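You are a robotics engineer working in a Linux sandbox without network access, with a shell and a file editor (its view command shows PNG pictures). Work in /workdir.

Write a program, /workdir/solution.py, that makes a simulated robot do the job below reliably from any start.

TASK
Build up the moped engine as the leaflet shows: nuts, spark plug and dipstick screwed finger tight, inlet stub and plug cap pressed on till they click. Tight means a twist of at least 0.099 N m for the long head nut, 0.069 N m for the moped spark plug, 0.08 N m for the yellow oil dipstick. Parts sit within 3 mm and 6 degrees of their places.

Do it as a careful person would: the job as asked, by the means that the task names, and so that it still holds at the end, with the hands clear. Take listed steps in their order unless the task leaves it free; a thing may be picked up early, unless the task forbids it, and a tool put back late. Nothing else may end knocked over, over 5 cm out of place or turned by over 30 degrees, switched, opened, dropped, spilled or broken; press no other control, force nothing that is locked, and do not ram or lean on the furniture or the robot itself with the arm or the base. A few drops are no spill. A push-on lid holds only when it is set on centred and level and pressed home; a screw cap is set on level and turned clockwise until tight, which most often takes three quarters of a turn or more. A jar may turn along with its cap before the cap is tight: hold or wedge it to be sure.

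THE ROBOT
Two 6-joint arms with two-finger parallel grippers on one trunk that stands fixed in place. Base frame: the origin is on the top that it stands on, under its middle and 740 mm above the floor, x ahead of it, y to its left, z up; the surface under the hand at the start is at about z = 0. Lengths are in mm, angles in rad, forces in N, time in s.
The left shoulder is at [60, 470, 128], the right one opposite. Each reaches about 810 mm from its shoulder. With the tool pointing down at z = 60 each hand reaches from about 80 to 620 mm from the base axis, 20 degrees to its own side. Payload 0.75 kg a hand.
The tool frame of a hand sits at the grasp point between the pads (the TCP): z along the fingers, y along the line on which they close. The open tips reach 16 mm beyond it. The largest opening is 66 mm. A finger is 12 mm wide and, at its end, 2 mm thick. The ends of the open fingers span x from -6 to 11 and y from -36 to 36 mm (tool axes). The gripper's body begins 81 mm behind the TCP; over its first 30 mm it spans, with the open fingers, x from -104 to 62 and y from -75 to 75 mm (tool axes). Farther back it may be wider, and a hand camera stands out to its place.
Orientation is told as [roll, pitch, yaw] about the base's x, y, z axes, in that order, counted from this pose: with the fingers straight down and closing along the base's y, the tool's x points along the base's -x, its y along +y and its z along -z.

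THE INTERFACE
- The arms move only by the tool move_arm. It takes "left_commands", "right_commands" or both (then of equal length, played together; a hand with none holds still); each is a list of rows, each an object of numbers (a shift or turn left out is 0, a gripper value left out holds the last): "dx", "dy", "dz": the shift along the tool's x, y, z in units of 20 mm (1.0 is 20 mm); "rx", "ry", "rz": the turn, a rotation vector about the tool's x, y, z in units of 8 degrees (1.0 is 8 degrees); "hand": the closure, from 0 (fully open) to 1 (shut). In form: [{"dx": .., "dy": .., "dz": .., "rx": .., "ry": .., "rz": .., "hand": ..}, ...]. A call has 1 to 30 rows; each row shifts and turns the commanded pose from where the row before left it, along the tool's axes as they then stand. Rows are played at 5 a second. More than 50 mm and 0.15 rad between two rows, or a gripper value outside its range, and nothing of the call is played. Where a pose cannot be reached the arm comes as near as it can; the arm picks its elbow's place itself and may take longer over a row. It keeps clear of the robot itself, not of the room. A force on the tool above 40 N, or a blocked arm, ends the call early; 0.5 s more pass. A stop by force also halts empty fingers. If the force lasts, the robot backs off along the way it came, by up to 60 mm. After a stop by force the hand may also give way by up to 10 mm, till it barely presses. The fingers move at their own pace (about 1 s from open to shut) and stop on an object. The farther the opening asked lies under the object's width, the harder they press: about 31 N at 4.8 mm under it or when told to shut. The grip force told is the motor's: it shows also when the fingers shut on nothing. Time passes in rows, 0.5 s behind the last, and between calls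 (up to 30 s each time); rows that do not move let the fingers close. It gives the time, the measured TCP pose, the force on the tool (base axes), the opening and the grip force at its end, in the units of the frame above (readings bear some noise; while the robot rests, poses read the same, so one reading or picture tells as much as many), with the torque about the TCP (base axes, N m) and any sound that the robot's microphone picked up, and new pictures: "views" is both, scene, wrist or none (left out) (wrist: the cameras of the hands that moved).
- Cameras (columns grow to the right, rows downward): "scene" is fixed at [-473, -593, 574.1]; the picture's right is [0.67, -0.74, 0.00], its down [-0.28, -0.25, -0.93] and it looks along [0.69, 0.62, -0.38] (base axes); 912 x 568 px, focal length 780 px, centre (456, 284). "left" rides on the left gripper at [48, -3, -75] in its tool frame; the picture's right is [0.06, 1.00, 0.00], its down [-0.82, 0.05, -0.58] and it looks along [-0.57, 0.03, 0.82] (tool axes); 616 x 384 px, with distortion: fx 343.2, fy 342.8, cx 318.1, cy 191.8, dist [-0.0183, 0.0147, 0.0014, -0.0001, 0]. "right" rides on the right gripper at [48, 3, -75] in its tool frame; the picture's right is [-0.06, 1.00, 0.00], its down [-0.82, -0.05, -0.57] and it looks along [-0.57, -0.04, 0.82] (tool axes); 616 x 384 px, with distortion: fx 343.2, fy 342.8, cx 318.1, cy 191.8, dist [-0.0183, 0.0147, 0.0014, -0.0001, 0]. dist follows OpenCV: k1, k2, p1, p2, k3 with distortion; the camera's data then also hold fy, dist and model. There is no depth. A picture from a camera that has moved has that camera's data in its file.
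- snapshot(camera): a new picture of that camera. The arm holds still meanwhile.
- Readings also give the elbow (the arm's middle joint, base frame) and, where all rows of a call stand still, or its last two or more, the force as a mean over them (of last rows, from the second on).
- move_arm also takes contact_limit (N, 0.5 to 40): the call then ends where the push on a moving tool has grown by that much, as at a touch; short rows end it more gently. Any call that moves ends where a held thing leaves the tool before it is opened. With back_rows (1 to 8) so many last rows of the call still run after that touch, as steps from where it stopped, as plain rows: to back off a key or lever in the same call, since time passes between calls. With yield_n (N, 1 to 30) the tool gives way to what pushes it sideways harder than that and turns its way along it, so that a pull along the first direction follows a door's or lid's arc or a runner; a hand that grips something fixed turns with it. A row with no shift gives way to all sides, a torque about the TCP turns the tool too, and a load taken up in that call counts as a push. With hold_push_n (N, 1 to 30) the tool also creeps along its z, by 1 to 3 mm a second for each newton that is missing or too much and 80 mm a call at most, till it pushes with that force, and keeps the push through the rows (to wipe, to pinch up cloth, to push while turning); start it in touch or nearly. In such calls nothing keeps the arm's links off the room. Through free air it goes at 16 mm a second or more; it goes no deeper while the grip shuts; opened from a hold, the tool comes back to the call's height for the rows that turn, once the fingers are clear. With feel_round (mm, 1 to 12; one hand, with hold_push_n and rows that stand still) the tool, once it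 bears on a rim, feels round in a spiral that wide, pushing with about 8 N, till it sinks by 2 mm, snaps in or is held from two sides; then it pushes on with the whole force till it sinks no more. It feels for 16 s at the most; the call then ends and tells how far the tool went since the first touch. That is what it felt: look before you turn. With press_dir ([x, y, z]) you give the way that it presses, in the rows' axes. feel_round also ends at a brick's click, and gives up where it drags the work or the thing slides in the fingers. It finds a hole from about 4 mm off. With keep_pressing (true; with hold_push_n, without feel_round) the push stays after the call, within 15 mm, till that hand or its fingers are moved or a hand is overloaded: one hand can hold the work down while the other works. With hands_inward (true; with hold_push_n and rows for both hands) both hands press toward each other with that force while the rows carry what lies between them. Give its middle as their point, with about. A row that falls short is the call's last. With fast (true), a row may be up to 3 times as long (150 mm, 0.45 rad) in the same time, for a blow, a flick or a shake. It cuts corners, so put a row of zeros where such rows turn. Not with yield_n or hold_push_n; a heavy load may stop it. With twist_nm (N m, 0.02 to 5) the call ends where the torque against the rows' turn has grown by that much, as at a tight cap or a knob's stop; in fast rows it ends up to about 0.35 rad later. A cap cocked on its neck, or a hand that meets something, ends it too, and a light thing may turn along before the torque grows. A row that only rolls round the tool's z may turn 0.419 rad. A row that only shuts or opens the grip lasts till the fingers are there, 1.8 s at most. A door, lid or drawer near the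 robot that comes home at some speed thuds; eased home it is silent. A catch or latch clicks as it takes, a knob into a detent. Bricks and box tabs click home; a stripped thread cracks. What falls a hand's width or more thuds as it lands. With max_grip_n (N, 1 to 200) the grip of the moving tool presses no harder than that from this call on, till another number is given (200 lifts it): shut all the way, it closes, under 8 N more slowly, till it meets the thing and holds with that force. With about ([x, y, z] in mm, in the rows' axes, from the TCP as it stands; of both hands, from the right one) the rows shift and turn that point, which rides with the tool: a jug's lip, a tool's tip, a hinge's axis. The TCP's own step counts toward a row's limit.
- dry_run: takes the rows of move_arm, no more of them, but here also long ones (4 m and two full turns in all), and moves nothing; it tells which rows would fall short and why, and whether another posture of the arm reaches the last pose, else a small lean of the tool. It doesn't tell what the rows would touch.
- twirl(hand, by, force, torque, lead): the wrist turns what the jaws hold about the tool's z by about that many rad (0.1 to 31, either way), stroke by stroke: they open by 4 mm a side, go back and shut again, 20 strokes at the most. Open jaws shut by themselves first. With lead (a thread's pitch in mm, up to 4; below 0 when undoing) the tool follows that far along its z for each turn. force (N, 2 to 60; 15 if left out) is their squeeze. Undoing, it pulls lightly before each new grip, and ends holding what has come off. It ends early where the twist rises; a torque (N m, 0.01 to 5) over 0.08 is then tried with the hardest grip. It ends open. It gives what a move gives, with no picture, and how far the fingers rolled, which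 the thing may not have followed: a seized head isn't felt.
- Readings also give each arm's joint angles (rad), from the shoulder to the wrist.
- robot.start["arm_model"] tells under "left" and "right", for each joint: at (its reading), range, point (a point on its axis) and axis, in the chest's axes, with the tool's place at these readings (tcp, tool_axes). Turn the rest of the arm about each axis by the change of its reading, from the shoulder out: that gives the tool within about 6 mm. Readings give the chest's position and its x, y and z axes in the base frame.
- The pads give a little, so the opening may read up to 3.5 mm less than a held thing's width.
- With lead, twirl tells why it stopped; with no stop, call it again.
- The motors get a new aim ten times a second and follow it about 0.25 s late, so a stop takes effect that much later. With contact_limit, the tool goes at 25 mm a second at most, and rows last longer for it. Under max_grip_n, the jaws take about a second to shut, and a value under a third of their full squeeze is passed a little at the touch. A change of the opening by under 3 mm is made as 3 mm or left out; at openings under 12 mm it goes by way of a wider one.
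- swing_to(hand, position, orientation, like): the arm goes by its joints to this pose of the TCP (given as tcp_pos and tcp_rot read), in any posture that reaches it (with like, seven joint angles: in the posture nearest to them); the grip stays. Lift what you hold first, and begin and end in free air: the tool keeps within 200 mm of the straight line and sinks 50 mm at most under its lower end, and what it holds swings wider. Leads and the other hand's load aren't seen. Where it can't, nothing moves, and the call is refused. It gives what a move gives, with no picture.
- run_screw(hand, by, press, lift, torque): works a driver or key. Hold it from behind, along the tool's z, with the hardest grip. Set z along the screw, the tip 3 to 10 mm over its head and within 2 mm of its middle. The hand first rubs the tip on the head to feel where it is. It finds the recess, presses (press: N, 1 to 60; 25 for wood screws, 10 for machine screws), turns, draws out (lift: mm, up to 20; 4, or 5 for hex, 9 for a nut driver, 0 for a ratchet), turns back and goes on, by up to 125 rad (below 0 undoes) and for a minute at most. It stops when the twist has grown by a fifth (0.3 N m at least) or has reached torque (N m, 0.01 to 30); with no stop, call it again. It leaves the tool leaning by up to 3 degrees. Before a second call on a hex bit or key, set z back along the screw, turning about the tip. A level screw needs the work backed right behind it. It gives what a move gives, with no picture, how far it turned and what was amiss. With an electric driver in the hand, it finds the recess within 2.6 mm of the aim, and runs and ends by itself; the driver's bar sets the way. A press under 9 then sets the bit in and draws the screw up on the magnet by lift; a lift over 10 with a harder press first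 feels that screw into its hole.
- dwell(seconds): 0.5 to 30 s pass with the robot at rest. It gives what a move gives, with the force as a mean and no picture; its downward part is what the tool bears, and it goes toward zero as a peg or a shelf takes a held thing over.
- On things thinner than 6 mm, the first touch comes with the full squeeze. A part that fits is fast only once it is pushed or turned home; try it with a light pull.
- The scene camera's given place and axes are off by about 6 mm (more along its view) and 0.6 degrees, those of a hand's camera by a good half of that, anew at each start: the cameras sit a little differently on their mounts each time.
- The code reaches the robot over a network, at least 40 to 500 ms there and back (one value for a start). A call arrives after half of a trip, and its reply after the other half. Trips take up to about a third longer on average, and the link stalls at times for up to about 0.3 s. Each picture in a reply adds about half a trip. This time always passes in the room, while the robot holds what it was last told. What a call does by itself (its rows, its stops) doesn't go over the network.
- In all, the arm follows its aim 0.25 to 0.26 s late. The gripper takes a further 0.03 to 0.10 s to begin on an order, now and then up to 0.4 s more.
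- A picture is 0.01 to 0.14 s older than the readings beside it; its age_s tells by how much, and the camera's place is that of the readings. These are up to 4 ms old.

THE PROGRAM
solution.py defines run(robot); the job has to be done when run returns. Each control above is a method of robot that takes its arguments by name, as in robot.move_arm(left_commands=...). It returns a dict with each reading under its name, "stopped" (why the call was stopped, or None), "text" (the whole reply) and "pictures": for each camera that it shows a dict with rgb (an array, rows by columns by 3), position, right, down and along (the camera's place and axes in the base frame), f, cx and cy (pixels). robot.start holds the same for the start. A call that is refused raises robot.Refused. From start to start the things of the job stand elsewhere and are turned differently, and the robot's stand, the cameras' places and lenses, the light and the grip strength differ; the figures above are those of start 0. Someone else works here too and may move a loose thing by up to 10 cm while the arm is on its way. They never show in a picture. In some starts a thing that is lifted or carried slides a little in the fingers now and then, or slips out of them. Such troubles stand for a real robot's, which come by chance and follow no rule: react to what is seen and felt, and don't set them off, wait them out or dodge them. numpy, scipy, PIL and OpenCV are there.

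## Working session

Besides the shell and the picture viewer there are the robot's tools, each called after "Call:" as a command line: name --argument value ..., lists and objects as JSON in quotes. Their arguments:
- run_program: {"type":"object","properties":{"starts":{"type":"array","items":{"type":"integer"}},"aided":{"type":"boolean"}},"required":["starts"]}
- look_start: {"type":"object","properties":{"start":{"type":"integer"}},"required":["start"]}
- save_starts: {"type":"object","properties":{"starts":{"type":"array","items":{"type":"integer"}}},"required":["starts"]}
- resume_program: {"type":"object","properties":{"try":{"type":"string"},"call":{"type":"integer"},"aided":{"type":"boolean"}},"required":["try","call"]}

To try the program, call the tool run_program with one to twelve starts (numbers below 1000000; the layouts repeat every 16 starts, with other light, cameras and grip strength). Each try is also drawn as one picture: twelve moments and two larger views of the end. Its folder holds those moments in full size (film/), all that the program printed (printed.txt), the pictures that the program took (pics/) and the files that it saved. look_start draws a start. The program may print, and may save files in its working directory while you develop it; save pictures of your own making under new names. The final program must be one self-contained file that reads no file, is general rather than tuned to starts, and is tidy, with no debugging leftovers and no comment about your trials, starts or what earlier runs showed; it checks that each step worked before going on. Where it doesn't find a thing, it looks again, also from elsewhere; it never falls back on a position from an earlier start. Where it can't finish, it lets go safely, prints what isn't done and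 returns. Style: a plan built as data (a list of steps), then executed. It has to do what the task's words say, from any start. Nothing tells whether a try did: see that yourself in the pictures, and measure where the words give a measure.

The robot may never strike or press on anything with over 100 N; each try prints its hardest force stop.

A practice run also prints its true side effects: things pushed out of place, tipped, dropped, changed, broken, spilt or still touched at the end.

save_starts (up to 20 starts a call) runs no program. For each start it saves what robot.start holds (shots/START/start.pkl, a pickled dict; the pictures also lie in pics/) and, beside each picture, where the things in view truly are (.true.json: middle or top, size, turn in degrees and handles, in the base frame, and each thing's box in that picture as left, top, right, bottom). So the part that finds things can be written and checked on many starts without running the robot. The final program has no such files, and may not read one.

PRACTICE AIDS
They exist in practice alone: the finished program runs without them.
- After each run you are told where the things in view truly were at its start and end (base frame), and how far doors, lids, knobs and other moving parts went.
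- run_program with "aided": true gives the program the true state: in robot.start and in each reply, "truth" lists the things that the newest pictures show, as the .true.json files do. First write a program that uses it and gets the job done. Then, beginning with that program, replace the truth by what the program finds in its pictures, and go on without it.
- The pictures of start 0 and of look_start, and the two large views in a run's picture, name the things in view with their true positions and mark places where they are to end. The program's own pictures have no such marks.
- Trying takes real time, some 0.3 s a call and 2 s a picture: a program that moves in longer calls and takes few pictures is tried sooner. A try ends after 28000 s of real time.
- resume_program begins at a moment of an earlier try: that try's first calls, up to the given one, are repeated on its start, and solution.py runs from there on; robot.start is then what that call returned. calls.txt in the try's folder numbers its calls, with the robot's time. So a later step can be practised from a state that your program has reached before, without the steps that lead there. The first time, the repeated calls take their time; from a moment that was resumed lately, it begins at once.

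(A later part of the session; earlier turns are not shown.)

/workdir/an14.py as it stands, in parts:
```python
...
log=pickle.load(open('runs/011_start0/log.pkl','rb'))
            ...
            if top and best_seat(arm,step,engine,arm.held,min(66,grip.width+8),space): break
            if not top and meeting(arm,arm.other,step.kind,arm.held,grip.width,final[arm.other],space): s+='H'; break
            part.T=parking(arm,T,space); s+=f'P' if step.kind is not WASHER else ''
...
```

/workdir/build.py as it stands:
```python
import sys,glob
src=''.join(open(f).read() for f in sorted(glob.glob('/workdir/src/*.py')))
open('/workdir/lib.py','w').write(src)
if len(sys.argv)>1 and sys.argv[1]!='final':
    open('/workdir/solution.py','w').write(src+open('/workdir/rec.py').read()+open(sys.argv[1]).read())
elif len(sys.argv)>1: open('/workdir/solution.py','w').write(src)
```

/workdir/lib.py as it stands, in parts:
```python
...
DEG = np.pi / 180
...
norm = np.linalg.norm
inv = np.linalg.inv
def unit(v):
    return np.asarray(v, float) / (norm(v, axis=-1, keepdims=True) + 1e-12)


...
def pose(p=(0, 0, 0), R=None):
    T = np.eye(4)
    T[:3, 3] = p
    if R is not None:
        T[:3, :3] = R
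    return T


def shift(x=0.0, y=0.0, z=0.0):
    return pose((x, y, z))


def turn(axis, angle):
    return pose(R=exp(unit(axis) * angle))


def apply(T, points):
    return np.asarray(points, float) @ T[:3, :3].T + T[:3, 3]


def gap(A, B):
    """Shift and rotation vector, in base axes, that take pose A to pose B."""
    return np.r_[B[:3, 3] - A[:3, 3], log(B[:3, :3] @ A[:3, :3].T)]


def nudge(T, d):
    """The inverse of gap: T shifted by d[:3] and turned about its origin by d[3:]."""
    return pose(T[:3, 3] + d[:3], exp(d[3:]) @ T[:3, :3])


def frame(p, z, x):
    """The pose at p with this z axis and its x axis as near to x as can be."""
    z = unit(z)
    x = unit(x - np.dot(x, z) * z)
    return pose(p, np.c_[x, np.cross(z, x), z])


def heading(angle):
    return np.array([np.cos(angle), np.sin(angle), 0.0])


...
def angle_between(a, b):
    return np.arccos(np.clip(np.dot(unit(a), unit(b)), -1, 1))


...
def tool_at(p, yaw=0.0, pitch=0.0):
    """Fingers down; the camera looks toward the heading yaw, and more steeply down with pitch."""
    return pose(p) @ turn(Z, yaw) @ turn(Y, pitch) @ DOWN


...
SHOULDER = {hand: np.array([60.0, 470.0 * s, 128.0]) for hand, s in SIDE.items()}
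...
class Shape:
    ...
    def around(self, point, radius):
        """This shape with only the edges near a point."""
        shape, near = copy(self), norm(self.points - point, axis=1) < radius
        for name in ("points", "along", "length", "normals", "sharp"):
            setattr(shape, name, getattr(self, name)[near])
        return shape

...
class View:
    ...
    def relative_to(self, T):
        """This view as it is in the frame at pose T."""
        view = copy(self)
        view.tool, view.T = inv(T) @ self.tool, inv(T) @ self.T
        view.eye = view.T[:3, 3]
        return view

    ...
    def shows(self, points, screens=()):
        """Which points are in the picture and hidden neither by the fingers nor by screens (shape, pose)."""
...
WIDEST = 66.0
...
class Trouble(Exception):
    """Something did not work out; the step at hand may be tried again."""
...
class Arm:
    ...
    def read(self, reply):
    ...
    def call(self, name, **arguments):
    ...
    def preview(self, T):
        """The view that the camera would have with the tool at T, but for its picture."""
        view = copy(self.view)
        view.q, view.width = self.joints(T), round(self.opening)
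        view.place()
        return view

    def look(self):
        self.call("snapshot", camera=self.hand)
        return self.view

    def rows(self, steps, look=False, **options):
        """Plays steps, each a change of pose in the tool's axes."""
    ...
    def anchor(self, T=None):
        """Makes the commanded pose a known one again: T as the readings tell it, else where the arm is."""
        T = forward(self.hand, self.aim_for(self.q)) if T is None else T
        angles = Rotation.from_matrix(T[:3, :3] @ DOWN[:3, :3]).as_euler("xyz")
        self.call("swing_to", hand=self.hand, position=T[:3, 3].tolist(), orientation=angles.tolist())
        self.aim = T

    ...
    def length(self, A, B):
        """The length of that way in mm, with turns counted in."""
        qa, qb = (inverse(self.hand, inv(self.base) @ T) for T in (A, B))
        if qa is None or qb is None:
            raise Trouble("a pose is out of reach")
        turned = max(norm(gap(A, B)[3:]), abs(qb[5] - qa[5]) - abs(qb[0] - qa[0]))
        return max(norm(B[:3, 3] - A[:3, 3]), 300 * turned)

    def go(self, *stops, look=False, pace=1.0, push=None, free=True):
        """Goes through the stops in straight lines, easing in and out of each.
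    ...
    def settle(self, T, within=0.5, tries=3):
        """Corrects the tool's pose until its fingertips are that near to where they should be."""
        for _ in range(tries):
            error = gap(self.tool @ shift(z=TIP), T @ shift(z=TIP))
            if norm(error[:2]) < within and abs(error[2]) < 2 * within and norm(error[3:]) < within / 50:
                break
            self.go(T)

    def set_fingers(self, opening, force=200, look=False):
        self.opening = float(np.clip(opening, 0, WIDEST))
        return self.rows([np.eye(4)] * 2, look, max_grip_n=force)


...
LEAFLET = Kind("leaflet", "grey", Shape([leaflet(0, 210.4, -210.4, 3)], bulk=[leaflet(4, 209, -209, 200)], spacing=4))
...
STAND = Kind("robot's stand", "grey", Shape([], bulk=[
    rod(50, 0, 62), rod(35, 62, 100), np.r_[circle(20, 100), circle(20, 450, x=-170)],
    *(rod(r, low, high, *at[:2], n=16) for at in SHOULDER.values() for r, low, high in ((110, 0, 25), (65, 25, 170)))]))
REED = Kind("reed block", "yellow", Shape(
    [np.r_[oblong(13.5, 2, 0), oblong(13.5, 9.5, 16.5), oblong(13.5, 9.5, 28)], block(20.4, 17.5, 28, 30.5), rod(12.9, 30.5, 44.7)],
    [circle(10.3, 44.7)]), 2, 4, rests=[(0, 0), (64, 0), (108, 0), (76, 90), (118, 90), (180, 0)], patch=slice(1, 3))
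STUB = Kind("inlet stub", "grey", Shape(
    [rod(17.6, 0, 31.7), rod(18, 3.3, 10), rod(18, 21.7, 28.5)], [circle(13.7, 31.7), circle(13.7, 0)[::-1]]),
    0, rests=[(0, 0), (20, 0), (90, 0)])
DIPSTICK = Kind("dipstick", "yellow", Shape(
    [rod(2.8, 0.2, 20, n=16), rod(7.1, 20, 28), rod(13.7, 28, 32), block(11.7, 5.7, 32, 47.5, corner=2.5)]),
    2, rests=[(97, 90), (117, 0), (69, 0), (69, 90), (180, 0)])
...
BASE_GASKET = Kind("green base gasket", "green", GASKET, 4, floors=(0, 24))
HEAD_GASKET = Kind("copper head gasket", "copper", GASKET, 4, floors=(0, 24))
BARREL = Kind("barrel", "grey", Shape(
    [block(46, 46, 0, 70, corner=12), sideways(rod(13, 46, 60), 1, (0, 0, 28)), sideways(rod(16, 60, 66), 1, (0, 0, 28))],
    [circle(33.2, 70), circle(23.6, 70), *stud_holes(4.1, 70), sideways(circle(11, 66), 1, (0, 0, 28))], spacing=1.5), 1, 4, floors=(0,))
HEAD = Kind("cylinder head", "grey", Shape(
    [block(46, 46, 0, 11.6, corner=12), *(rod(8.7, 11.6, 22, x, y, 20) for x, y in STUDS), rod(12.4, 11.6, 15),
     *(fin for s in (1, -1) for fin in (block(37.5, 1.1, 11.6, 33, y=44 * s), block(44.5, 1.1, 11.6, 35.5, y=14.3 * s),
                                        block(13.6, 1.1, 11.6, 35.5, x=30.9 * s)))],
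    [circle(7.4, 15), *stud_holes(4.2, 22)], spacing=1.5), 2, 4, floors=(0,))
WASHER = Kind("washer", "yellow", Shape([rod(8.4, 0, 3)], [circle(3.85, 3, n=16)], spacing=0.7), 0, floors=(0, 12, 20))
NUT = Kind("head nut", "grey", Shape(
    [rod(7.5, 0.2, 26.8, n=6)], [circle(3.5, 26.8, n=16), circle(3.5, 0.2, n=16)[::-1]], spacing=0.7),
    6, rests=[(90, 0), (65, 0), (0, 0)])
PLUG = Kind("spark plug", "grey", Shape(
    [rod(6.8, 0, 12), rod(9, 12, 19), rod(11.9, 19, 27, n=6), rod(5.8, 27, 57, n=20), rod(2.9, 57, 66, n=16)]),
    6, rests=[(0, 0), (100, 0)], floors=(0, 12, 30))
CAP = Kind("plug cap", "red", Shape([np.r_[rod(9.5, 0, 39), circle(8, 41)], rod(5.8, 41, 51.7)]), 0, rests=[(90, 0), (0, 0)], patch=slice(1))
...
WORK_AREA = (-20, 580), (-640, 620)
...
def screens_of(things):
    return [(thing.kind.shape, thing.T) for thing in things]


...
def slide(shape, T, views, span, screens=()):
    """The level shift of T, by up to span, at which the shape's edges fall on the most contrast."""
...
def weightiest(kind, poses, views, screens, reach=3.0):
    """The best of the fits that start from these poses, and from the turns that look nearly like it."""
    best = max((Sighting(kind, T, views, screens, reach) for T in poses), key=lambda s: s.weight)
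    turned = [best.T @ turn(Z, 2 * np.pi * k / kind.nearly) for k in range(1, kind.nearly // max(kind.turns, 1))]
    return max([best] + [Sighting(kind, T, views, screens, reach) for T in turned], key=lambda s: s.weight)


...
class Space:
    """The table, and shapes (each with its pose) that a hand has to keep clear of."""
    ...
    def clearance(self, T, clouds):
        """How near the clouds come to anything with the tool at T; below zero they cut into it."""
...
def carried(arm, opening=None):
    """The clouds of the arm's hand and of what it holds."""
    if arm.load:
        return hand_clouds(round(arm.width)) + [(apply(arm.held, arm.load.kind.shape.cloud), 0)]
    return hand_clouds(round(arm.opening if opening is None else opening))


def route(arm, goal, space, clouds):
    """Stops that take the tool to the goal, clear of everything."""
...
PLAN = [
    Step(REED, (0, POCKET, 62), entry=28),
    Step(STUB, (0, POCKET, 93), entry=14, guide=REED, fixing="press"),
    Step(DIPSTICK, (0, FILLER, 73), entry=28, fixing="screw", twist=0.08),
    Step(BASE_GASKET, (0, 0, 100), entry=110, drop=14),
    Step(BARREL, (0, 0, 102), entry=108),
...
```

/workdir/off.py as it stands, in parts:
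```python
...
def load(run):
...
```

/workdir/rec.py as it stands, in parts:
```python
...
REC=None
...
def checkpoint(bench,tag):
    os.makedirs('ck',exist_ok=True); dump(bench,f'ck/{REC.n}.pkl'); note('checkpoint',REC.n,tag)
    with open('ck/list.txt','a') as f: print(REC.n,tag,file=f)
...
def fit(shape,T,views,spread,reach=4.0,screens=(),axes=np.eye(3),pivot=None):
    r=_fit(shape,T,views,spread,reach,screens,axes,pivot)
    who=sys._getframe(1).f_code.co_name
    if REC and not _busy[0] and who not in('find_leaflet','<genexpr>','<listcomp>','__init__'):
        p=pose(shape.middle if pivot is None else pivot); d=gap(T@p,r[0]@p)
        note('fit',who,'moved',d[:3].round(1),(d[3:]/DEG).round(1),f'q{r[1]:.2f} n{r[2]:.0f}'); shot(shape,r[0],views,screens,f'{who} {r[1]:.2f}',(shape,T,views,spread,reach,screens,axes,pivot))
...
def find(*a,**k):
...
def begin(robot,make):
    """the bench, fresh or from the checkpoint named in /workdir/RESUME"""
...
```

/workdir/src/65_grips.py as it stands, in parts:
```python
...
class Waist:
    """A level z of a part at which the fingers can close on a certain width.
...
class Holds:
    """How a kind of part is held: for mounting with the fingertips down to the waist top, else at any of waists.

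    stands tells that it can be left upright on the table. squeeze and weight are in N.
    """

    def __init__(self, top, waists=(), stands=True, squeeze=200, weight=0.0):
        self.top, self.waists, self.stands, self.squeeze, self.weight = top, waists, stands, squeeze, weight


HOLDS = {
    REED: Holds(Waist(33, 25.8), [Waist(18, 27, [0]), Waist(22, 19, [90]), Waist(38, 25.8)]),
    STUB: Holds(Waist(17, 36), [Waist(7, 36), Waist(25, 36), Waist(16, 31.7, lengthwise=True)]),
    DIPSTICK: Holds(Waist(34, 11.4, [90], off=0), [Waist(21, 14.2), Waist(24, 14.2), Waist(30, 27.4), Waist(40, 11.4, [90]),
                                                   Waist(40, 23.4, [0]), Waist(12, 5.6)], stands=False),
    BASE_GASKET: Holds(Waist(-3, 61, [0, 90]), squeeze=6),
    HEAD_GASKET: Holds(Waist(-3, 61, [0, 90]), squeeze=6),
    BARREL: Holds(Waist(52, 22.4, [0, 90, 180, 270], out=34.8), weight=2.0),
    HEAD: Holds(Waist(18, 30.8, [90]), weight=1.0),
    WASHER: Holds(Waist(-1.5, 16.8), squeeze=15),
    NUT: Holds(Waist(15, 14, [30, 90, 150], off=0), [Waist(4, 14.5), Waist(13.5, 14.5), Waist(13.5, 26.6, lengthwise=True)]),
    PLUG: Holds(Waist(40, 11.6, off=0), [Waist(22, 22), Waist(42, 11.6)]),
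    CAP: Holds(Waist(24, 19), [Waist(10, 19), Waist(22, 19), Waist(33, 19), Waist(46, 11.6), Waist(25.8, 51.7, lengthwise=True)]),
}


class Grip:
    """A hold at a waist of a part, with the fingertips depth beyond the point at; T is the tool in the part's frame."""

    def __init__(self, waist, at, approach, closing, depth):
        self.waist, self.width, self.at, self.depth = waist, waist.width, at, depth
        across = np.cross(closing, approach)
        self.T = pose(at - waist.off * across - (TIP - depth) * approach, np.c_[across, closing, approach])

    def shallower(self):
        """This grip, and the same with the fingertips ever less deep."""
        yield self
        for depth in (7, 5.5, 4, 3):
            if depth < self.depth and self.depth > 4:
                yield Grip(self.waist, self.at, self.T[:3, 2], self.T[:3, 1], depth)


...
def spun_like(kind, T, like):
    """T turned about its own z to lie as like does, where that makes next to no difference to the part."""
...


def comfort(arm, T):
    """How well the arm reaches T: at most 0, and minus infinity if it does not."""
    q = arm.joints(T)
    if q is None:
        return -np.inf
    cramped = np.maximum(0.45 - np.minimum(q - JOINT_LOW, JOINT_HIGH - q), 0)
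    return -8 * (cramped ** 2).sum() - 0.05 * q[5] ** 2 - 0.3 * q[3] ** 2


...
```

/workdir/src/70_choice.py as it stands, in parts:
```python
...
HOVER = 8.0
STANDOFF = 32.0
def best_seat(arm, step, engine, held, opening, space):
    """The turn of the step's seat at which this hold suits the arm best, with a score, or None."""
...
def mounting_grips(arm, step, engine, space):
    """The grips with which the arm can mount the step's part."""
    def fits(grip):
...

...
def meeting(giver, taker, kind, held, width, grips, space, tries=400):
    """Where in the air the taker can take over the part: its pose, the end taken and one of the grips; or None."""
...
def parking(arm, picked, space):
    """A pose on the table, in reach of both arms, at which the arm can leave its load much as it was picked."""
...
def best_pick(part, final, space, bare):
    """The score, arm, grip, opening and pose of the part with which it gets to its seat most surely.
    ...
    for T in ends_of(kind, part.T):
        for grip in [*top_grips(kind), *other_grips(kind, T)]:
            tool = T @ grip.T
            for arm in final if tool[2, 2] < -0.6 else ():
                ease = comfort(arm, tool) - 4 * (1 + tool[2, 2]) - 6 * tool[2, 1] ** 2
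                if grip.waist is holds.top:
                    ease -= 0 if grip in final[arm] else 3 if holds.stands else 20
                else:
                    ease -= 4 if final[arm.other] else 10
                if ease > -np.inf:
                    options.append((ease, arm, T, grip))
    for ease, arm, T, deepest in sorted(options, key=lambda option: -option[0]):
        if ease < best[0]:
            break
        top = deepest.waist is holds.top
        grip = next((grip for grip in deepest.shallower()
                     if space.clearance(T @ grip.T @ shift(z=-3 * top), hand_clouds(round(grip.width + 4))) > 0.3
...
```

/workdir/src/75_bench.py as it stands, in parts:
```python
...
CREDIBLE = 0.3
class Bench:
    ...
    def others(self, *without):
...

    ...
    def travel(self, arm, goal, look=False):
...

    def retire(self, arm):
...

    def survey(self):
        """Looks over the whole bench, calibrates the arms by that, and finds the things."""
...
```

```bash
cd /workdir && python3 - <<'E'
p='src/65_grips.py'; s=open(p).read()
s=s.replace('''    """How a kind of part is held: for mounting with the fingertips down to the waist top, else at any of waists.

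    stands tells that it can be left upright on the table. squeeze and weight are in N.
    """

    def __init__(self, top, waists=(), stands=True, squeeze=200, weight=0.0):
        self.top, self.waists, self.stands, self.squeeze, self.weight = top, waists, stands, squeeze, weight
''','''    """How a kind of part is held: with the fingertips down to the waist top to mount it, at a low waist to
    hand it over, and at a spare one to get it out of a corner.

    stands tells that it can be left upright on the table. squeeze and weight are in N.
    """

    def __init__(self, top, low=(), spare=(), stands=True, squeeze=200, weight=0.0):
        self.top, self.low, self.waists = top, low, [*low, *spare]
        self.stands, self.squeeze, self.weight = stands, squeeze, weight
''')
i=s.index('HOLDS = {'); j=s.index('class Grip')
s=s[:i]+'''HOLDS = {
    REED: Holds(Waist(33, 25.8), [Waist(18, 27, [0]), Waist(22, 19, [90])], [Waist(38, 25.8)]),
    STUB: Holds(Waist(17, 36), [Waist(6, 36)], [Waist(25, 36), Waist(16, 31.7, lengthwise=True)]),
    DIPSTICK: Holds(Waist(34, 11.4, [90], off=0), [Waist(20, 14.2), Waist(24, 14.2)],
                    [Waist(30, 27.4), Waist(41, 11.4, [90]), Waist(41, 23.4, [0]), Waist(12, 5.6)], stands=False),
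    BASE_GASKET: Holds(Waist(-3, 61, [0, 90]), squeeze=6),
    HEAD_GASKET: Holds(Waist(-3, 61, [0, 90]), squeeze=6),
    BARREL: Holds(Waist(52, 22.4, [0, 90, 180, 270], out=34.8), weight=2.0),
    HEAD: Holds(Waist(18, 30.8, [90]), weight=1.0),
    WASHER: Holds(Waist(-1.5, 16.8), squeeze=15),
    NUT: Holds(Waist(15, 14, [30, 90, 150], off=0), [Waist(4, 14.5)], [Waist(13.5, 14.5), Waist(13.5, 26.6, lengthwise=True)]),
    PLUG: Holds(Waist(40, 11.6, off=0), [Waist(22, 22)], [Waist(42, 11.6)]),
    CAP: Holds(Waist(24, 19), [Waist(9, 19)],
               [Waist(22, 19), Waist(33, 19), Waist(46, 11.6), Waist(25.8, 51.7, lengthwise=True)]),
}


'''+s[j:]
s=s.replace('''def comfort(arm, T):''','''def upright(kind, T):
    """T set level, if it leans by no more than can be an error of measurement."""
    if angle_between(T[:3, 2], Z) > (25 if kind is WASHER else 5) * DEG:
        return T
    return frame(apply(T, kind.shape.middle), Z, T[:3, 0]) @ pose(-kind.shape.middle)


def comfort(arm, T):''')
open(p,'w').write(s)
p='src/70_choice.py'; s=open(p).read()
s=s.replace('''                    ease -= 4 if final[arm.other] else 10''','''                    ease -= 4 if final[arm.other] and grip.waist in holds.low else 10''')
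s=s.replace('''                if not top and final[arm.other] and \\''','''                if final[arm.other] and grip.waist in holds.low and \\''')
open(p,'w').write(s)
p='an14.py'; s=open(p).read()
s=s.replace("if not top and meeting","if grip.waist in HOLDS[step.kind].low and meeting")
open(p,'w').write(s)

p='src/75_bench.py'; s=open(p).read()
s+='''
    def look_from(self, arm, poses, shape, T, without, count=2):
        """Takes pictures of a shape at T from those of the tool's poses that show it best and from different sides."""
        probes = apply(T, shape.points[::len(shape.points) // 40 + 1])
        target, screens, space = probes.mean(0), self.screens(arm, arm.load, without), self.space(arm)
        options, views = [], []
        for tool in poses:
            ease = comfort(arm, tool)
            if ease > -2:
                view = arm.preview(tool)
                shown = view.shows(probes, screens + [(arm.load.kind.shape, tool @ arm.held)] if arm.load else screens).mean()
                if shown > 0.15 and space.clearance(tool, carried(arm)) > 8:
                    options.append((np.log(shown ** 1.5 / norm(view.eye - target)) + ease / 4, view.eye - target, tool))
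        while options and len(views) < count:
            def worth(option):
                apart = min([angle_between(option[1], view.eye - target) for view in views] + [0.6])
                return option[0] + np.log(apart + 0.05) - arm.length(arm.tool, option[2]) / 2500

            tool = options.pop(np.argmax([worth(option) for option in options]))[2]
            try:
                stops = route(arm, tool, space, carried(arm))
            except Trouble:
                continue
            arm.go(*stops, look=True)
            views.append(arm.view)
        return views

    def inspect(self, arm, thing, distances=(140, 200, 280), count=2):
        """Pictures of a thing from near by."""
        self.retire(arm.other)
        poses = []
        for yaw in np.radians(range(0, 360, 30)):
            for pitch in (-15 * DEG, 10 * DEG):
                for distance in distances:
                    ahead = arm.mount[:3, 3] + unit((-0.3, 0, 1)) * (distance + 0.8 * thing.kind.shape.radius)
                    poses.append(tool_at(thing.middle, yaw, pitch) @ pose(-ahead))
        return self.look_from(arm, poses, thing.kind.shape, thing.T, thing, count)

    def sight(self, part, views, radius):
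        """Tells whether the views show a loose part within that radius of where it was, and notes where."""
        kind, screens, (x, y, _) = part.kind, screens_of(self.others(part)), part.middle
        area = WORK_AREA if radius is None else ((x - radius, x + radius), (y - radius, y + radius))
        found = find(kind, views, self.others(part), area, places=3)
        found.append(weightiest(kind, [slide(kind.shape, part.T, views, 4, screens)[1]], views, screens))
        found = [sighting for sighting in found if sighting.merit > CREDIBLE]
        if found:
            part.T = upright(kind, max(found, key=lambda sighting: sighting.weight).T)
        return bool(found)

    def nearest_arm(self, point):
        return min(self.arms.values(), key=lambda arm: norm(point - SHOULDER[arm.hand]))

    def locate(self, arm, part):
        """Makes sure of where a loose part lies; if it is gone, looks ever farther round."""
        margin = part.kind.shape.radius + 25
        if self.sight(part, self.inspect(arm, part), margin):
            return
        raise Trouble(f"the {part.kind.name} is not to be found")
'''
open(p,'w').write(s)
E
cat > src/80_hands.py <<'E'


# --------------------------------------------------- taking and passing parts

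def refit_held(arm, reach=6.0):
    """Finds from the arm's last picture how its load sits in the fingers, and tells how well that fits."""
    kind, axis = arm.load.kind, arm.held[:3, 2]
    axes = frame(Z, Y, axis)[:3, [1, 2, 0]]
    spread = (1.5, 0.4, 1.5, 0.03, 0.08, 0.2 if kind.turns == 6 or arm.grip.waist.round else 0.03)
    starts = [arm.held @ turn(Z, spin * DEG) for spin in ((0, 20, 40) if kind.turns == 6 else (0,))]
    view = arm.view.relative_to(arm.view.tool)
    T, quality, _ = max((fit(kind.shape, T, [view], spread, reach, axes=axes, pivot=arm.grip.at) for T in starts),
                        key=lambda result: result[1])
    arm.held, arm.load.T = T, arm.tool @ T
    return quality


def close_on(arm, part, T, grip):
    """Goes in to a part at pose T, shuts the fingers on it, and gives its pose in the hand."""
    goal = T @ grip.T
    arm.go(goal @ shift(z=-grip.depth - 10))
    arm.settle(goal @ shift(z=-grip.depth - 10), 0.8)
    arm.go(goal, free=False)
    opening = arm.opening
    if apply(inv(goal), arm.tool[:3, 3])[2] > -4:
        arm.set_fingers(0, HOLDS[part.kind].squeeze)
        if grip.width - 5 < arm.width < grip.width + 2.5:
            pivot, planned = pose(grip.at), inv(grip.T)
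            off = gap(planned @ pivot, inv(arm.tool) @ T @ pivot) * (1, 0, 1, 0, 1, 0)
            return nudge(planned @ pivot, off) @ inv(pivot)
        arm.set_fingers(opening)
    arm.go(goal @ shift(z=-STANDOFF), free=False)
    raise Trouble(f"the fingers missed the {part.kind.name}")


def hold(arm, part, grip, held):
    arm.load, arm.grip, arm.held, arm.burden = part, grip, held, HOLDS[part.kind].weight
    part.T = arm.tool @ held


def let_go(arm, back=STANDOFF, margin=5):
    """Opens the fingers a little and draws them off the load."""
    tool, width = arm.tool, arm.width
    arm.load, arm.burden = None, 0.0
    arm.set_fingers(max(width, arm.grip.width) + 2 * margin)
    arm.go(tool @ shift(z=-back), free=False)


def last_look(bench, arm, part, T, grip, spread):
    """Goes to where the hand sets in for a grip on a part at T, and gives the part's pose as seen from there."""
    bench.travel(arm, T @ grip.T @ shift(z=-STANDOFF), look=True)
    screens = bench.screens(arm, part)
    seen, quality, _ = fit(part.kind.shape, T, [arm.view], spread, 5.0, screens)
    if quality < CREDIBLE:
        raise Trouble(f"the {part.kind.name} is not where it was")
    return spun_like(part.kind, seen, T)


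def take(bench, arm, part, grip, opening):
    """Picks up a loose part."""
    bench.retire(arm.other)
    arm.set_fingers(opening)
    part.T = upright(part.kind, last_look(bench, arm, part, part.T, grip, (1.5, 1.5, 0.5, 0.02, 0.02, 0.04)))
    part.picked = part.T
    hold(arm, part, grip, close_on(arm, part, part.T, grip))
    arm.go(arm.tool @ shift(z=-STANDOFF), look=True, free=False)
    refit_held(arm)


def hand_over(bench, giver, T, end, grip):
    """Passes the giver's load, held up at pose T, to the other hand."""
    taker, part = giver.other, giver.load
    bench.travel(giver, T @ inv(giver.held), look=True)
    refit_held(giver)
    taker.set_fingers(grip.width + 12)
    seen = last_look(bench, taker, part, part.T @ end, grip, (1, 1, 1, 0.03, 0.03, 0.03))
    held = close_on(taker, part, seen, grip)
    let_go(giver, back=50)
    hold(taker, part, grip, held)
    bench.retire(giver)
    taker.look()
    refit_held(taker)


def park(bench, arm):
    """Leaves the arm's load on the table where both arms can get at it."""
    part = arm.load
    goal = parking(arm, part.picked, bench.space(arm)) @ inv(arm.held)
    bench.travel(arm, shift(z=12) @ goal)
    arm.settle(shift(z=12) @ goal, 1.0)
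    arm.go(shift(z=-1) @ goal, pace=0.6, free=False)
    let_go(arm)
    part.T = upright(part.kind, part.T)


def bring(bench, step):
    """Gets a part for the step into a hand that can mount it, and gives that arm."""
    bare = Space(screens_of(thing for thing in bench.things if thing.mounted or thing.kind in (LEAFLET, STAND)))
    final = {arm: mounting_grips(arm, step, bench.engine, bare) for arm in bench.arms.values()}

    def pick_for(part):
        return best_pick(part, final, Space(screens_of(bench.others(part))), bare)

    part = None
    for _ in range(8):
        arm = next((arm for arm in bench.arms.values() if arm.load), None)
        if arm is None:
            picks = [(pick, thing) for thing in ([part] if part else bench.things)
                     if thing.kind is step.kind and not thing.mounted and (pick := pick_for(thing))]
            if not picks:
                raise Trouble(f"no hand can get at the {step.kind.name}")
            pick, part = max(picks, key=lambda option: option[0][0])
            bench.locate(pick[1], part)
            pick = pick_for(part)
            if pick:
                _, arm, grip, opening, part.T = pick
                take(bench, arm, part, grip, opening)
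            continue
        if arm.grip in final[arm]:
            return arm
        part, holds = arm.load, HOLDS[step.kind]
        place = arm.grip.waist in holds.low and \
            meeting(arm, arm.other, step.kind, arm.held, arm.grip.width, final[arm.other], Space(screens_of(bench.others(part))))
        if place:
            hand_over(bench, arm, *place)
        else:
            park(bench, arm)
    raise Trouble(f"the {step.kind.name} does not get into the right hand")
E
cat > src/85_mount.py <<'E'


# ---------------------------------------------------------------- mounting

def guide_of(bench, step):
    return next(thing for thing in bench.things if thing.kind is step.guide and thing.mounted)


def line_up(bench, arm, step):
    """Looks at the step's guide with the part in hand, and gives the part's seat."""
    bench.retire(arm.other)
    found = best_seat(arm, step, bench.engine, arm.held, min(arm.width + 10, WIDEST), bench.space(arm))
    if found is None:
        raise Trouble(f"the {step.kind.name} cannot be brought to its seat")
    seat, guide = found[1], guide_of(bench, step)
    mouth = apply(inv(guide.T) @ seat, Z * step.entry)
    shape = guide.kind.shape.around(mouth, 75)
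    hover = seat @ shift(z=step.entry) @ inv(arm.held)
    asides = [(0, 0), (25, 0)] if step.kind.small else [(0, 0), (0, 85), (0, -85), (40, 0)]
    poses = [shift(z=height) @ hover @ turn(Z, roll * DEG) @ shift(x, y)
             for height in (20, 45) for roll in (0, 35, -35, 70, -70) for x, y in asides]
    views = bench.look_from(arm, poses, shape, guide.T, guide)
    T, quality, _ = fit(shape, guide.T, views, (1.5, 1.5, 1, 0.004, 0.004, 0.015), 4.0, bench.screens(arm, guide, arm.load), pivot=mouth)
    return T @ inv(guide.T) @ seat


def height_over(seat, arm):
    return apply(inv(seat), arm.load.T[:3, 3])[2]


def enter(bench, arm, step, seat):
    """Brings the part onto its guide."""
    def tool(height, x=0.0, y=0.0):
        return seat @ shift(x, y, height) @ inv(arm.held)

    bench.travel(arm, tool(step.entry + HOVER), look=True)
    refit_held(arm)
    for radius, angle in [(0, 0)] + [(r, a) for r in (0.9, 1.8) for a in range(0, 360, 60)]:
        x, y, _ = radius * heading(angle * DEG)
        arm.go(tool(step.entry + 4, x, y))
        arm.settle(tool(step.entry + 4, x, y), 0.35)
        arm.go(tool(step.entry - 6, x, y), pace=0.6, free=False, look=True)
        refit_held(arm)
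        print('enter', radius, angle, apply(inv(seat), arm.load.T[:3, 3]) - Z * step.entry, arm.wrench[:3])
        if height_over(seat, arm) < step.entry - 3:
            return
    raise Trouble(f"the {step.kind.name} does not go in")


def mount(bench, step):
    arm = bring(bench, step)
    checkpoint(bench, 'brought ' + step.kind.name)
    part = arm.load
    seat = line_up(bench, arm, step)
    enter(bench, arm, step, seat)
    checkpoint(bench, 'entered ' + step.kind.name)
    arm.go(seat @ shift(z=step.drop - 2) @ inv(arm.held), pace=0.6, free=False, look=True)
    refit_held(arm)
    print('down', apply(inv(seat), arm.load.T[:3, 3]), arm.wrench[:3])
    if step.fixing == "press":
        for push in (10, 20, 28):
            r = arm.go(seat @ inv(arm.held), push=-Z * push, look=True)
            refit_held(arm)
            print('press', push, apply(inv(seat), arm.load.T[:3, 3]), arm.wrench[:3])
        arm.go(arm.tool, free=False)
    if step.fixing == "screw":
        checkpoint(bench, 'set ' + step.kind.name)
        r = arm.call("twirl", hand=arm.hand, by=20, force=15, torque=0.14, lead=1.0)
        print('twirl', apply(inv(seat), arm.load.T[:3, 3]), r['text'].split('\n')[0])
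        arm.load, arm.opening = None, arm.width
        arm.rows([shift(z=-8)] * 5)
        arm.anchor()
    else:
        let_go(arm, back=max(STANDOFF, step.entry - step.drop), margin=4)
    part.mounted, part.T = True, frame(seat[:3, 3], seat[:3, 2], part.T[:3, 0])
    views = bench.inspect(arm, part)
    T, q, _ = fit(part.kind.shape, part.T, views, (1, 1, 5, 0.05, 0.05, 0.3), 5.0, bench.screens(arm, part))
    print('MOUNTED', step.kind.name, apply(inv(seat), T[:3, 3]), angle_between(T[:3, 2], seat[:3, 2]) / DEG, q)
    checkpoint(bench, 'mounted ' + step.kind.name)
E
cat > exp/e5.py <<'E'
def run(robot):
    b,resumed=begin(robot,Bench)
    if not resumed: b.survey(); checkpoint(b,'survey')
    done=sum(t.mounted for t in b.things)-1
    for step in PLAN[done:]:
        print('==',step.kind.name,REC.n,REC.last.get('clock'))
        try: mount(b,step)
        except Trouble as e: print('TROUBLE',REC.n,e); return
E
cat > dbg.py <<'E'
"""dbg.py RUN FROM TO [cols]: montage of the debug crops of calls FROM..TO"""
import sys,glob,cv2,numpy as np
run=sorted(glob.glob(f'/workdir/runs/{sys.argv[1]}*'))[-1]; a,b=int(sys.argv[2]),int(sys.argv[3]); W=int(sys.argv[4]) if len(sys.argv)>4 else 7
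t=[]
for f in sorted(glob.glob(run+'/dbg/*.jpg')):
    if a<=int(f.split('/')[-1][:4])<=b:
        im=cv2.imread(f); t+=np.hsplit(im,im.shape[1]//im.shape[0])
while len(t)%W: t.append(t[0]*0)
cv2.imwrite('/tmp/m.png',np.vstack([np.hstack(t[i:i+W]) for i in range(0,len(t),W)])); print(len(t))
E
python3 build.py exp/e5.py; python3 -c "import solution"; touch KEEP
```

```text
(no output)
```

Call:
resume_program --try "013_start1" --call 30

```text
start 1: the program ran to its end; ended at 187 s after 32 calls; force stops 0; side effects: none; picture: runs/015_start1/film.png
truly, at the start (base frame, mm): green base gasket middle [349.0, 432.0, 25.0], turned -84.0 degrees; cylinder barrel middle [150.0, 224.0, 35.0], turned 47.0 degrees; copper head gasket middle [458.0, 443.0, 25.0], turned -84.0 degrees; cylinder head middle [324.0, 265.0, 18.0], turned -65.0 degrees; thick head washer middle [225.0, -152.0, 22.0], turned -90.0 degrees; thick head washer middle [225.0, -192.0, 22.0], turned -90.0 degrees; thick head washer middle [225.0, -232.0, 22.0], turned -90.0 degrees; thick head washer middle [225.0, -272.0, 22.0], turned -90.0 degrees; reed valve block middle [134.0, -90.0, 23.0], turned 28.0 degrees; long head nut middle [146.0, 121.0, 7.0], turned 104.0 degrees; long head nut middle [125.0, 57.0, 7.0], turned 137.0 degrees; long head nut middle [315.0, -317.0, 19.0], turned 85.0 degrees; long head nut middle [154.0, -13.0, 7.0], turned -129.0 degrees; black inlet stub middle [172.0, -244.0, 16.0], turned -81.0 degrees; yellow oil dipstick middle [406.0, -79.0, 24.0], turned -9.0 degrees; moped spark plug middle [381.0, -240.0, 64.0], turned -90.0 degrees
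truly, at the end (base frame, mm): green base gasket middle [349.0, 432.0, 25.0], turned -84.0 degrees; cylinder barrel middle [150.0, 224.0, 35.0], turned 47.0 degrees; copper head gasket middle [458.0, 443.0, 25.0], turned -84.0 degrees; cylinder head middle [324.0, 265.0, 18.0], turned -65.0 degrees; thick head washer middle [225.0, -152.0, 22.0], turned -90.0 degrees; thick head washer middle [225.0, -192.0, 22.0], turned -90.0 degrees; thick head washer middle [225.0, -232.0, 22.0], turned -90.0 degrees; thick head washer middle [225.0, -272.0, 22.0], turned -90.0 degrees; reed valve block middle [295.0, 21.0, 89.0], turned -90.0 degrees; long head nut middle [146.0, 121.0, 7.0], turned 104.0 degrees; long head nut middle [125.0, 57.0, 7.0], turned 137.0 degrees; long head nut middle [315.0, -317.0, 19.0], turned 85.0 degrees; long head nut middle [154.0, -13.0, 7.0], turned -129.0 degrees; black inlet stub middle [173.0, -244.0, 16.0], turned -82.0 degrees; yellow oil dipstick middle [406.0, -79.0, 24.0], turned -9.0 degrees; moped spark plug middle [381.0, -240.0, 64.0], turned -90.0 degrees
== reed block 30 101.2
enter 0 0 [-0.27 -0.24 -7.94] [ 0.   1.4 -0.2]
down [ 0.77 -2.93  2.63] [0.6 2.9 7. ]
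MOUNTED reed block [ 0.11 -0.07  0.59] 1.3332660733327633 0.5597208612726867
== inlet stub 53 162.2
TROUBLE 62 the fingers missed the inlet stub
```

```bash
cd /workdir && cut -c1-210 runs/015_start1/log.txt; python3 dbg.py 015 0 100
```

```text
31 105.6 move_arm right 17 {'views': 'wrist'} [156.0, -84.0, 100.5] [-0.5, -2.4, -0.6] [-0.02, -0.06, -0.04] 66.1 0.0 
32 110.9 move_arm right 22 {'views': 'wrist'} [158.4, -101.0, 94.7] [-0.3, -0.6, -0.1] [0.03, -0.04, 0.01] 66.1 0.0 
33 114.0 move_arm right 2 {'views': 'none', 'max_grip_n': 200} [158.4, -100.7, 95.1] [-0.9, -0.9, -2.4] [0.01, -0.06, 0.01] 38.1 0.1 
34 118.2 move_arm right 17 {'views': 'wrist'} [145.0, -85.1, 83.3] [-0.1, 2.7, 0.2] [-0.04, 0.02, 0.0] 38.1 0.0 
  # fit last_look moved [-0.  -0.2  0.4] [-0.4  0.4 -0.2] q0.67 n1136
35 120.0 move_arm right 5 {'views': 'none'} [145.8, -90.3, 64.3] [-0.2, -1.7, -0.3] [0.02, -0.05, -0.01] 38.1 0.0 
36 121.6 move_arm right 4 {'views': 'none'} [145.8, -89.9, 64.4] [-0.7, -0.7, 0.2] [0.01, 0.03, -0.02] 38.1 0.1 
37 123.1 move_arm right 4 {'views': 'none'} [144.6, -89.8, 64.0] [0.2, -1.1, -0.4] [0.01, -0.06, 0.01] 38.1 0.0 
38 124.8 move_arm right 5 {'views': 'none'} [144.4, -89.1, 50.2] [0.5, -1.0, -0.5] [-0.05, -0.02, -0.02] 38.1 0.2 
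39 126.1 move_arm right 2 {'views': 'none', 'max_grip_n': 200} [144.3, -88.2, 50.3] [-0.6, -0.2, -0.2] [-0.08, 0.01, -0.02] 25.2 28.7 
40 128.0 move_arm right 6 {'views': 'wrist'} [144.8, -90.3, 79.9] [0.3, 1.5, -1.1] [-0.01, -0.01, -0.01] 25.2 29.1 
  # checkpoint 40 brought reed block
41 133.2 move_arm right 21 {'views': 'wrist'} [279.8, 21.0, 186.0] [1.6, 3.8, 1.7] [0.01, 0.02, 0.03] 25.2 29.1 
42 136.0 move_arm right 10 {'views': 'wrist'} [282.5, 4.2, 154.2] [0.1, -0.3, -1.2] [0.04, -0.04, 0.01] 25.2 28.7 
  # fit line_up moved [-0.2 -0.7  0.7] [-0.  -0.4 -0.2] q0.50 n2295
43 140.4 move_arm right 17 {'views': 'wrist'} [303.0, 15.2, 153.7] [-3.6, -6.8, -2.6] [-0.01, -0.01, 0.04] 25.2 29.2 
44 142.3 move_arm right 5 {'views': 'none'} [305.1, 14.0, 147.4] [-3.2, -6.7, -1.1] [0.06, 0.0, 0.01] 25.2 28.7 
45 143.8 move_arm right 4 {'views': 'none'} [304.4, 15.2, 143.6] [1.2, -0.2, -0.3] [0.01, -0.03, 0.03] 25.2 29.1 
46 145.3 move_arm right 4 {'views': 'none'} [303.7, 13.9, 142.3] [-2.2, -2.6, -1.6] [0.01, -0.02, 0.02] 25.2 29.2 
47 146.8 move_arm right 4 {'views': 'none'} [305.6, 15.5, 144.3] [2.0, 2.0, 0.2] [-0.04, 0.03, 0.02] 25.2 29.2 
48 148.7 move_arm right 6 {'views': 'wrist'} [305.2, 15.3, 132.6] [0.0, 1.4, -0.2] [0.02, 0.03, 0.01] 25.2 28.9 
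  # checkpoint 48 entered reed block
49 150.9 move_arm right 7 {'views': 'wrist'} [304.1, 16.1, 115.2] [0.6, 2.9, 7.0] [-0.21, 0.15, -0.01] 25.5 29.0 
50 152.4 move_arm right 2 {'views': 'none', 'max_grip_n': 200} [304.3, 16.3, 115.0] [-0.9, -1.7, -0.5] [-0.01, 0.0, -0.03] 33.3 0.0 
51 154.4 move_arm right 6 {'views': 'none'} [306.7, 12.8, 140.9] [2.6, 2.5, -0.4] [-0.03, 0.04, 0.06] 33.3 0.0 
52 156.8 move_arm right 8 {'views': 'wrist'} [307.3, 1.8, 159.1] [0.7, 3.4, 0.1] [-0.02, 0.03, 0.0] 33.3 0.1 
53 162.2 move_arm right 23 {'views': 'wrist'} [288.5, 7.6, 165.1] [-0.2, 0.2, 0.1] [0.0, 0.01, 0.03] 33.3 0.1 
  # fit mount moved [0.4 0.2 0.6] [-0.3  1.3  1.4] q0.56 n1729
  # checkpoint 53 mounted reed block
54 165.9 move_arm right 12 {'views': 'wrist'} [197.4, -234.0, 93.6] [0.4, 0.8, 1.2] [0.05, 0.0, 0.05] 33.3 0.1 
55 171.2 move_arm right 22 {'views': 'wrist'} [195.6, -256.2, 88.6] [0.5, -0.2, 0.3] [0.03, -0.03, 0.0] 33.3 0.0 
56 173.8 move_arm right 2 {'views': 'none', 'max_grip_n': 200} [195.3, -256.4, 88.6] [0.1, -0.9, 0.7] [0.06, -0.02, 0.02] 48.2 0.0 
57 178.4 move_arm right 19 {'views': 'wrist'} [183.7, -242.0, 64.5] [0.9, 0.7, 0.6] [-0.06, 0.05, 0.04] 48.2 0.1 
  # fit last_look moved [-0.  -0.6  0.3] [ 1.1 -0.4  0.2] q0.48 n1276
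58 180.2 move_arm right 5 {'views': 'none'} [182.5, -244.5, 48.4] [0.7, 1.2, 0.6] [-0.01, 0.03, 0.0] 48.2 0.0 
59 181.9 move_arm right 5 {'views': 'none'} [182.6, -243.5, 33.9] [1.8, 1.1, -0.1] [-0.02, 0.04, 0.03] 48.2 0.1 
60 183.3 move_arm right 2 {'views': 'none', 'max_grip_n': 200} [182.6, -243.6, 34.0] [0.8, 2.6, -0.6] [-0.03, 0.03, 0.06] 23.2 28.9 
61 184.8 move_arm right 2 {'views': 'none', 'max_grip_n': 200} [182.6, -243.7, 34.0] [2.4, 1.4, -0.6] [-0.03, 0.04, 0.0] 48.2 0.0 
62 186.7 move_arm right 6 {'views': 'none'} [182.1, -247.1, 65.8] [-0.8, -2.7, -0.3] [0.03, -0.03, 0.03] 48.2 0.1 
7
```

View /tmp/m.png

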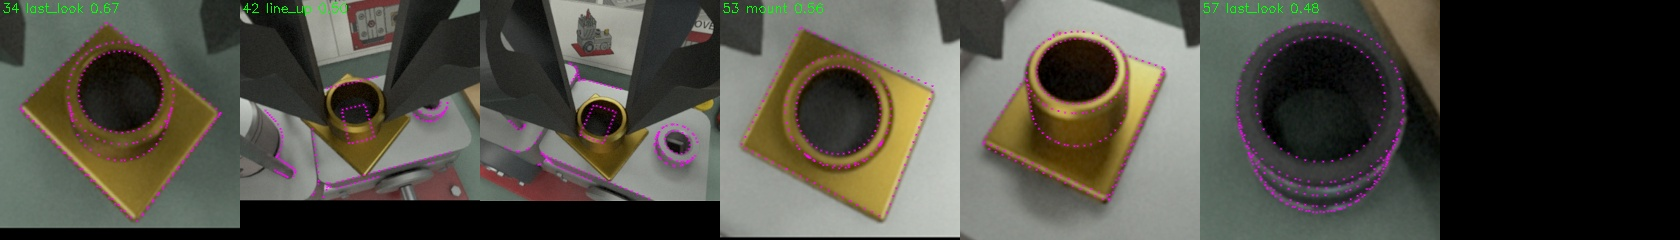

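```bash
cd /workdir && ls runs/015_start1/pics | tail -30 | tr '\n' ' '; ls runs/015_start1/film; python3 - <<'E'
import cv2,glob,numpy as np
f=sorted(glob.glob('/workdir/runs/015_start1/pics/*right.png'))
ims=[cv2.resize(cv2.imread(x)[::-1,::-1],None,fx=1.45,fy=1.45,interpolation=cv2.INTER_CUBIC) for x in f[-7:-3]]
cv2.imwrite('/tmp/m.png',np.vstack([np.hstack(ims[:2]),np.hstack(ims[2:])]))
E
```

```text
047_right.json 047_right.png 049_right.json 049_right.png 052_right.json 052_right.png 059_right.json 059_right.png 061_right.json 061_right.png 062_right.json 062_right.png 064_right.json 064_right.png 070_right.json 070_right.png 071_right.json 071_right.png 075_right.json 075_right.png 076_right.json 076_right.png 078_right.json 078_right.png 079_right.json 079_right.png 082_right.json 082_right.png 00_98s.png
01_106s.png
02_114s.png
03_120s.png
04_128s.png
05_136s.png
06_144s.png
07_152s.png
08_162s.png
09_171s.png
10_180s.png
11_187s.png
```

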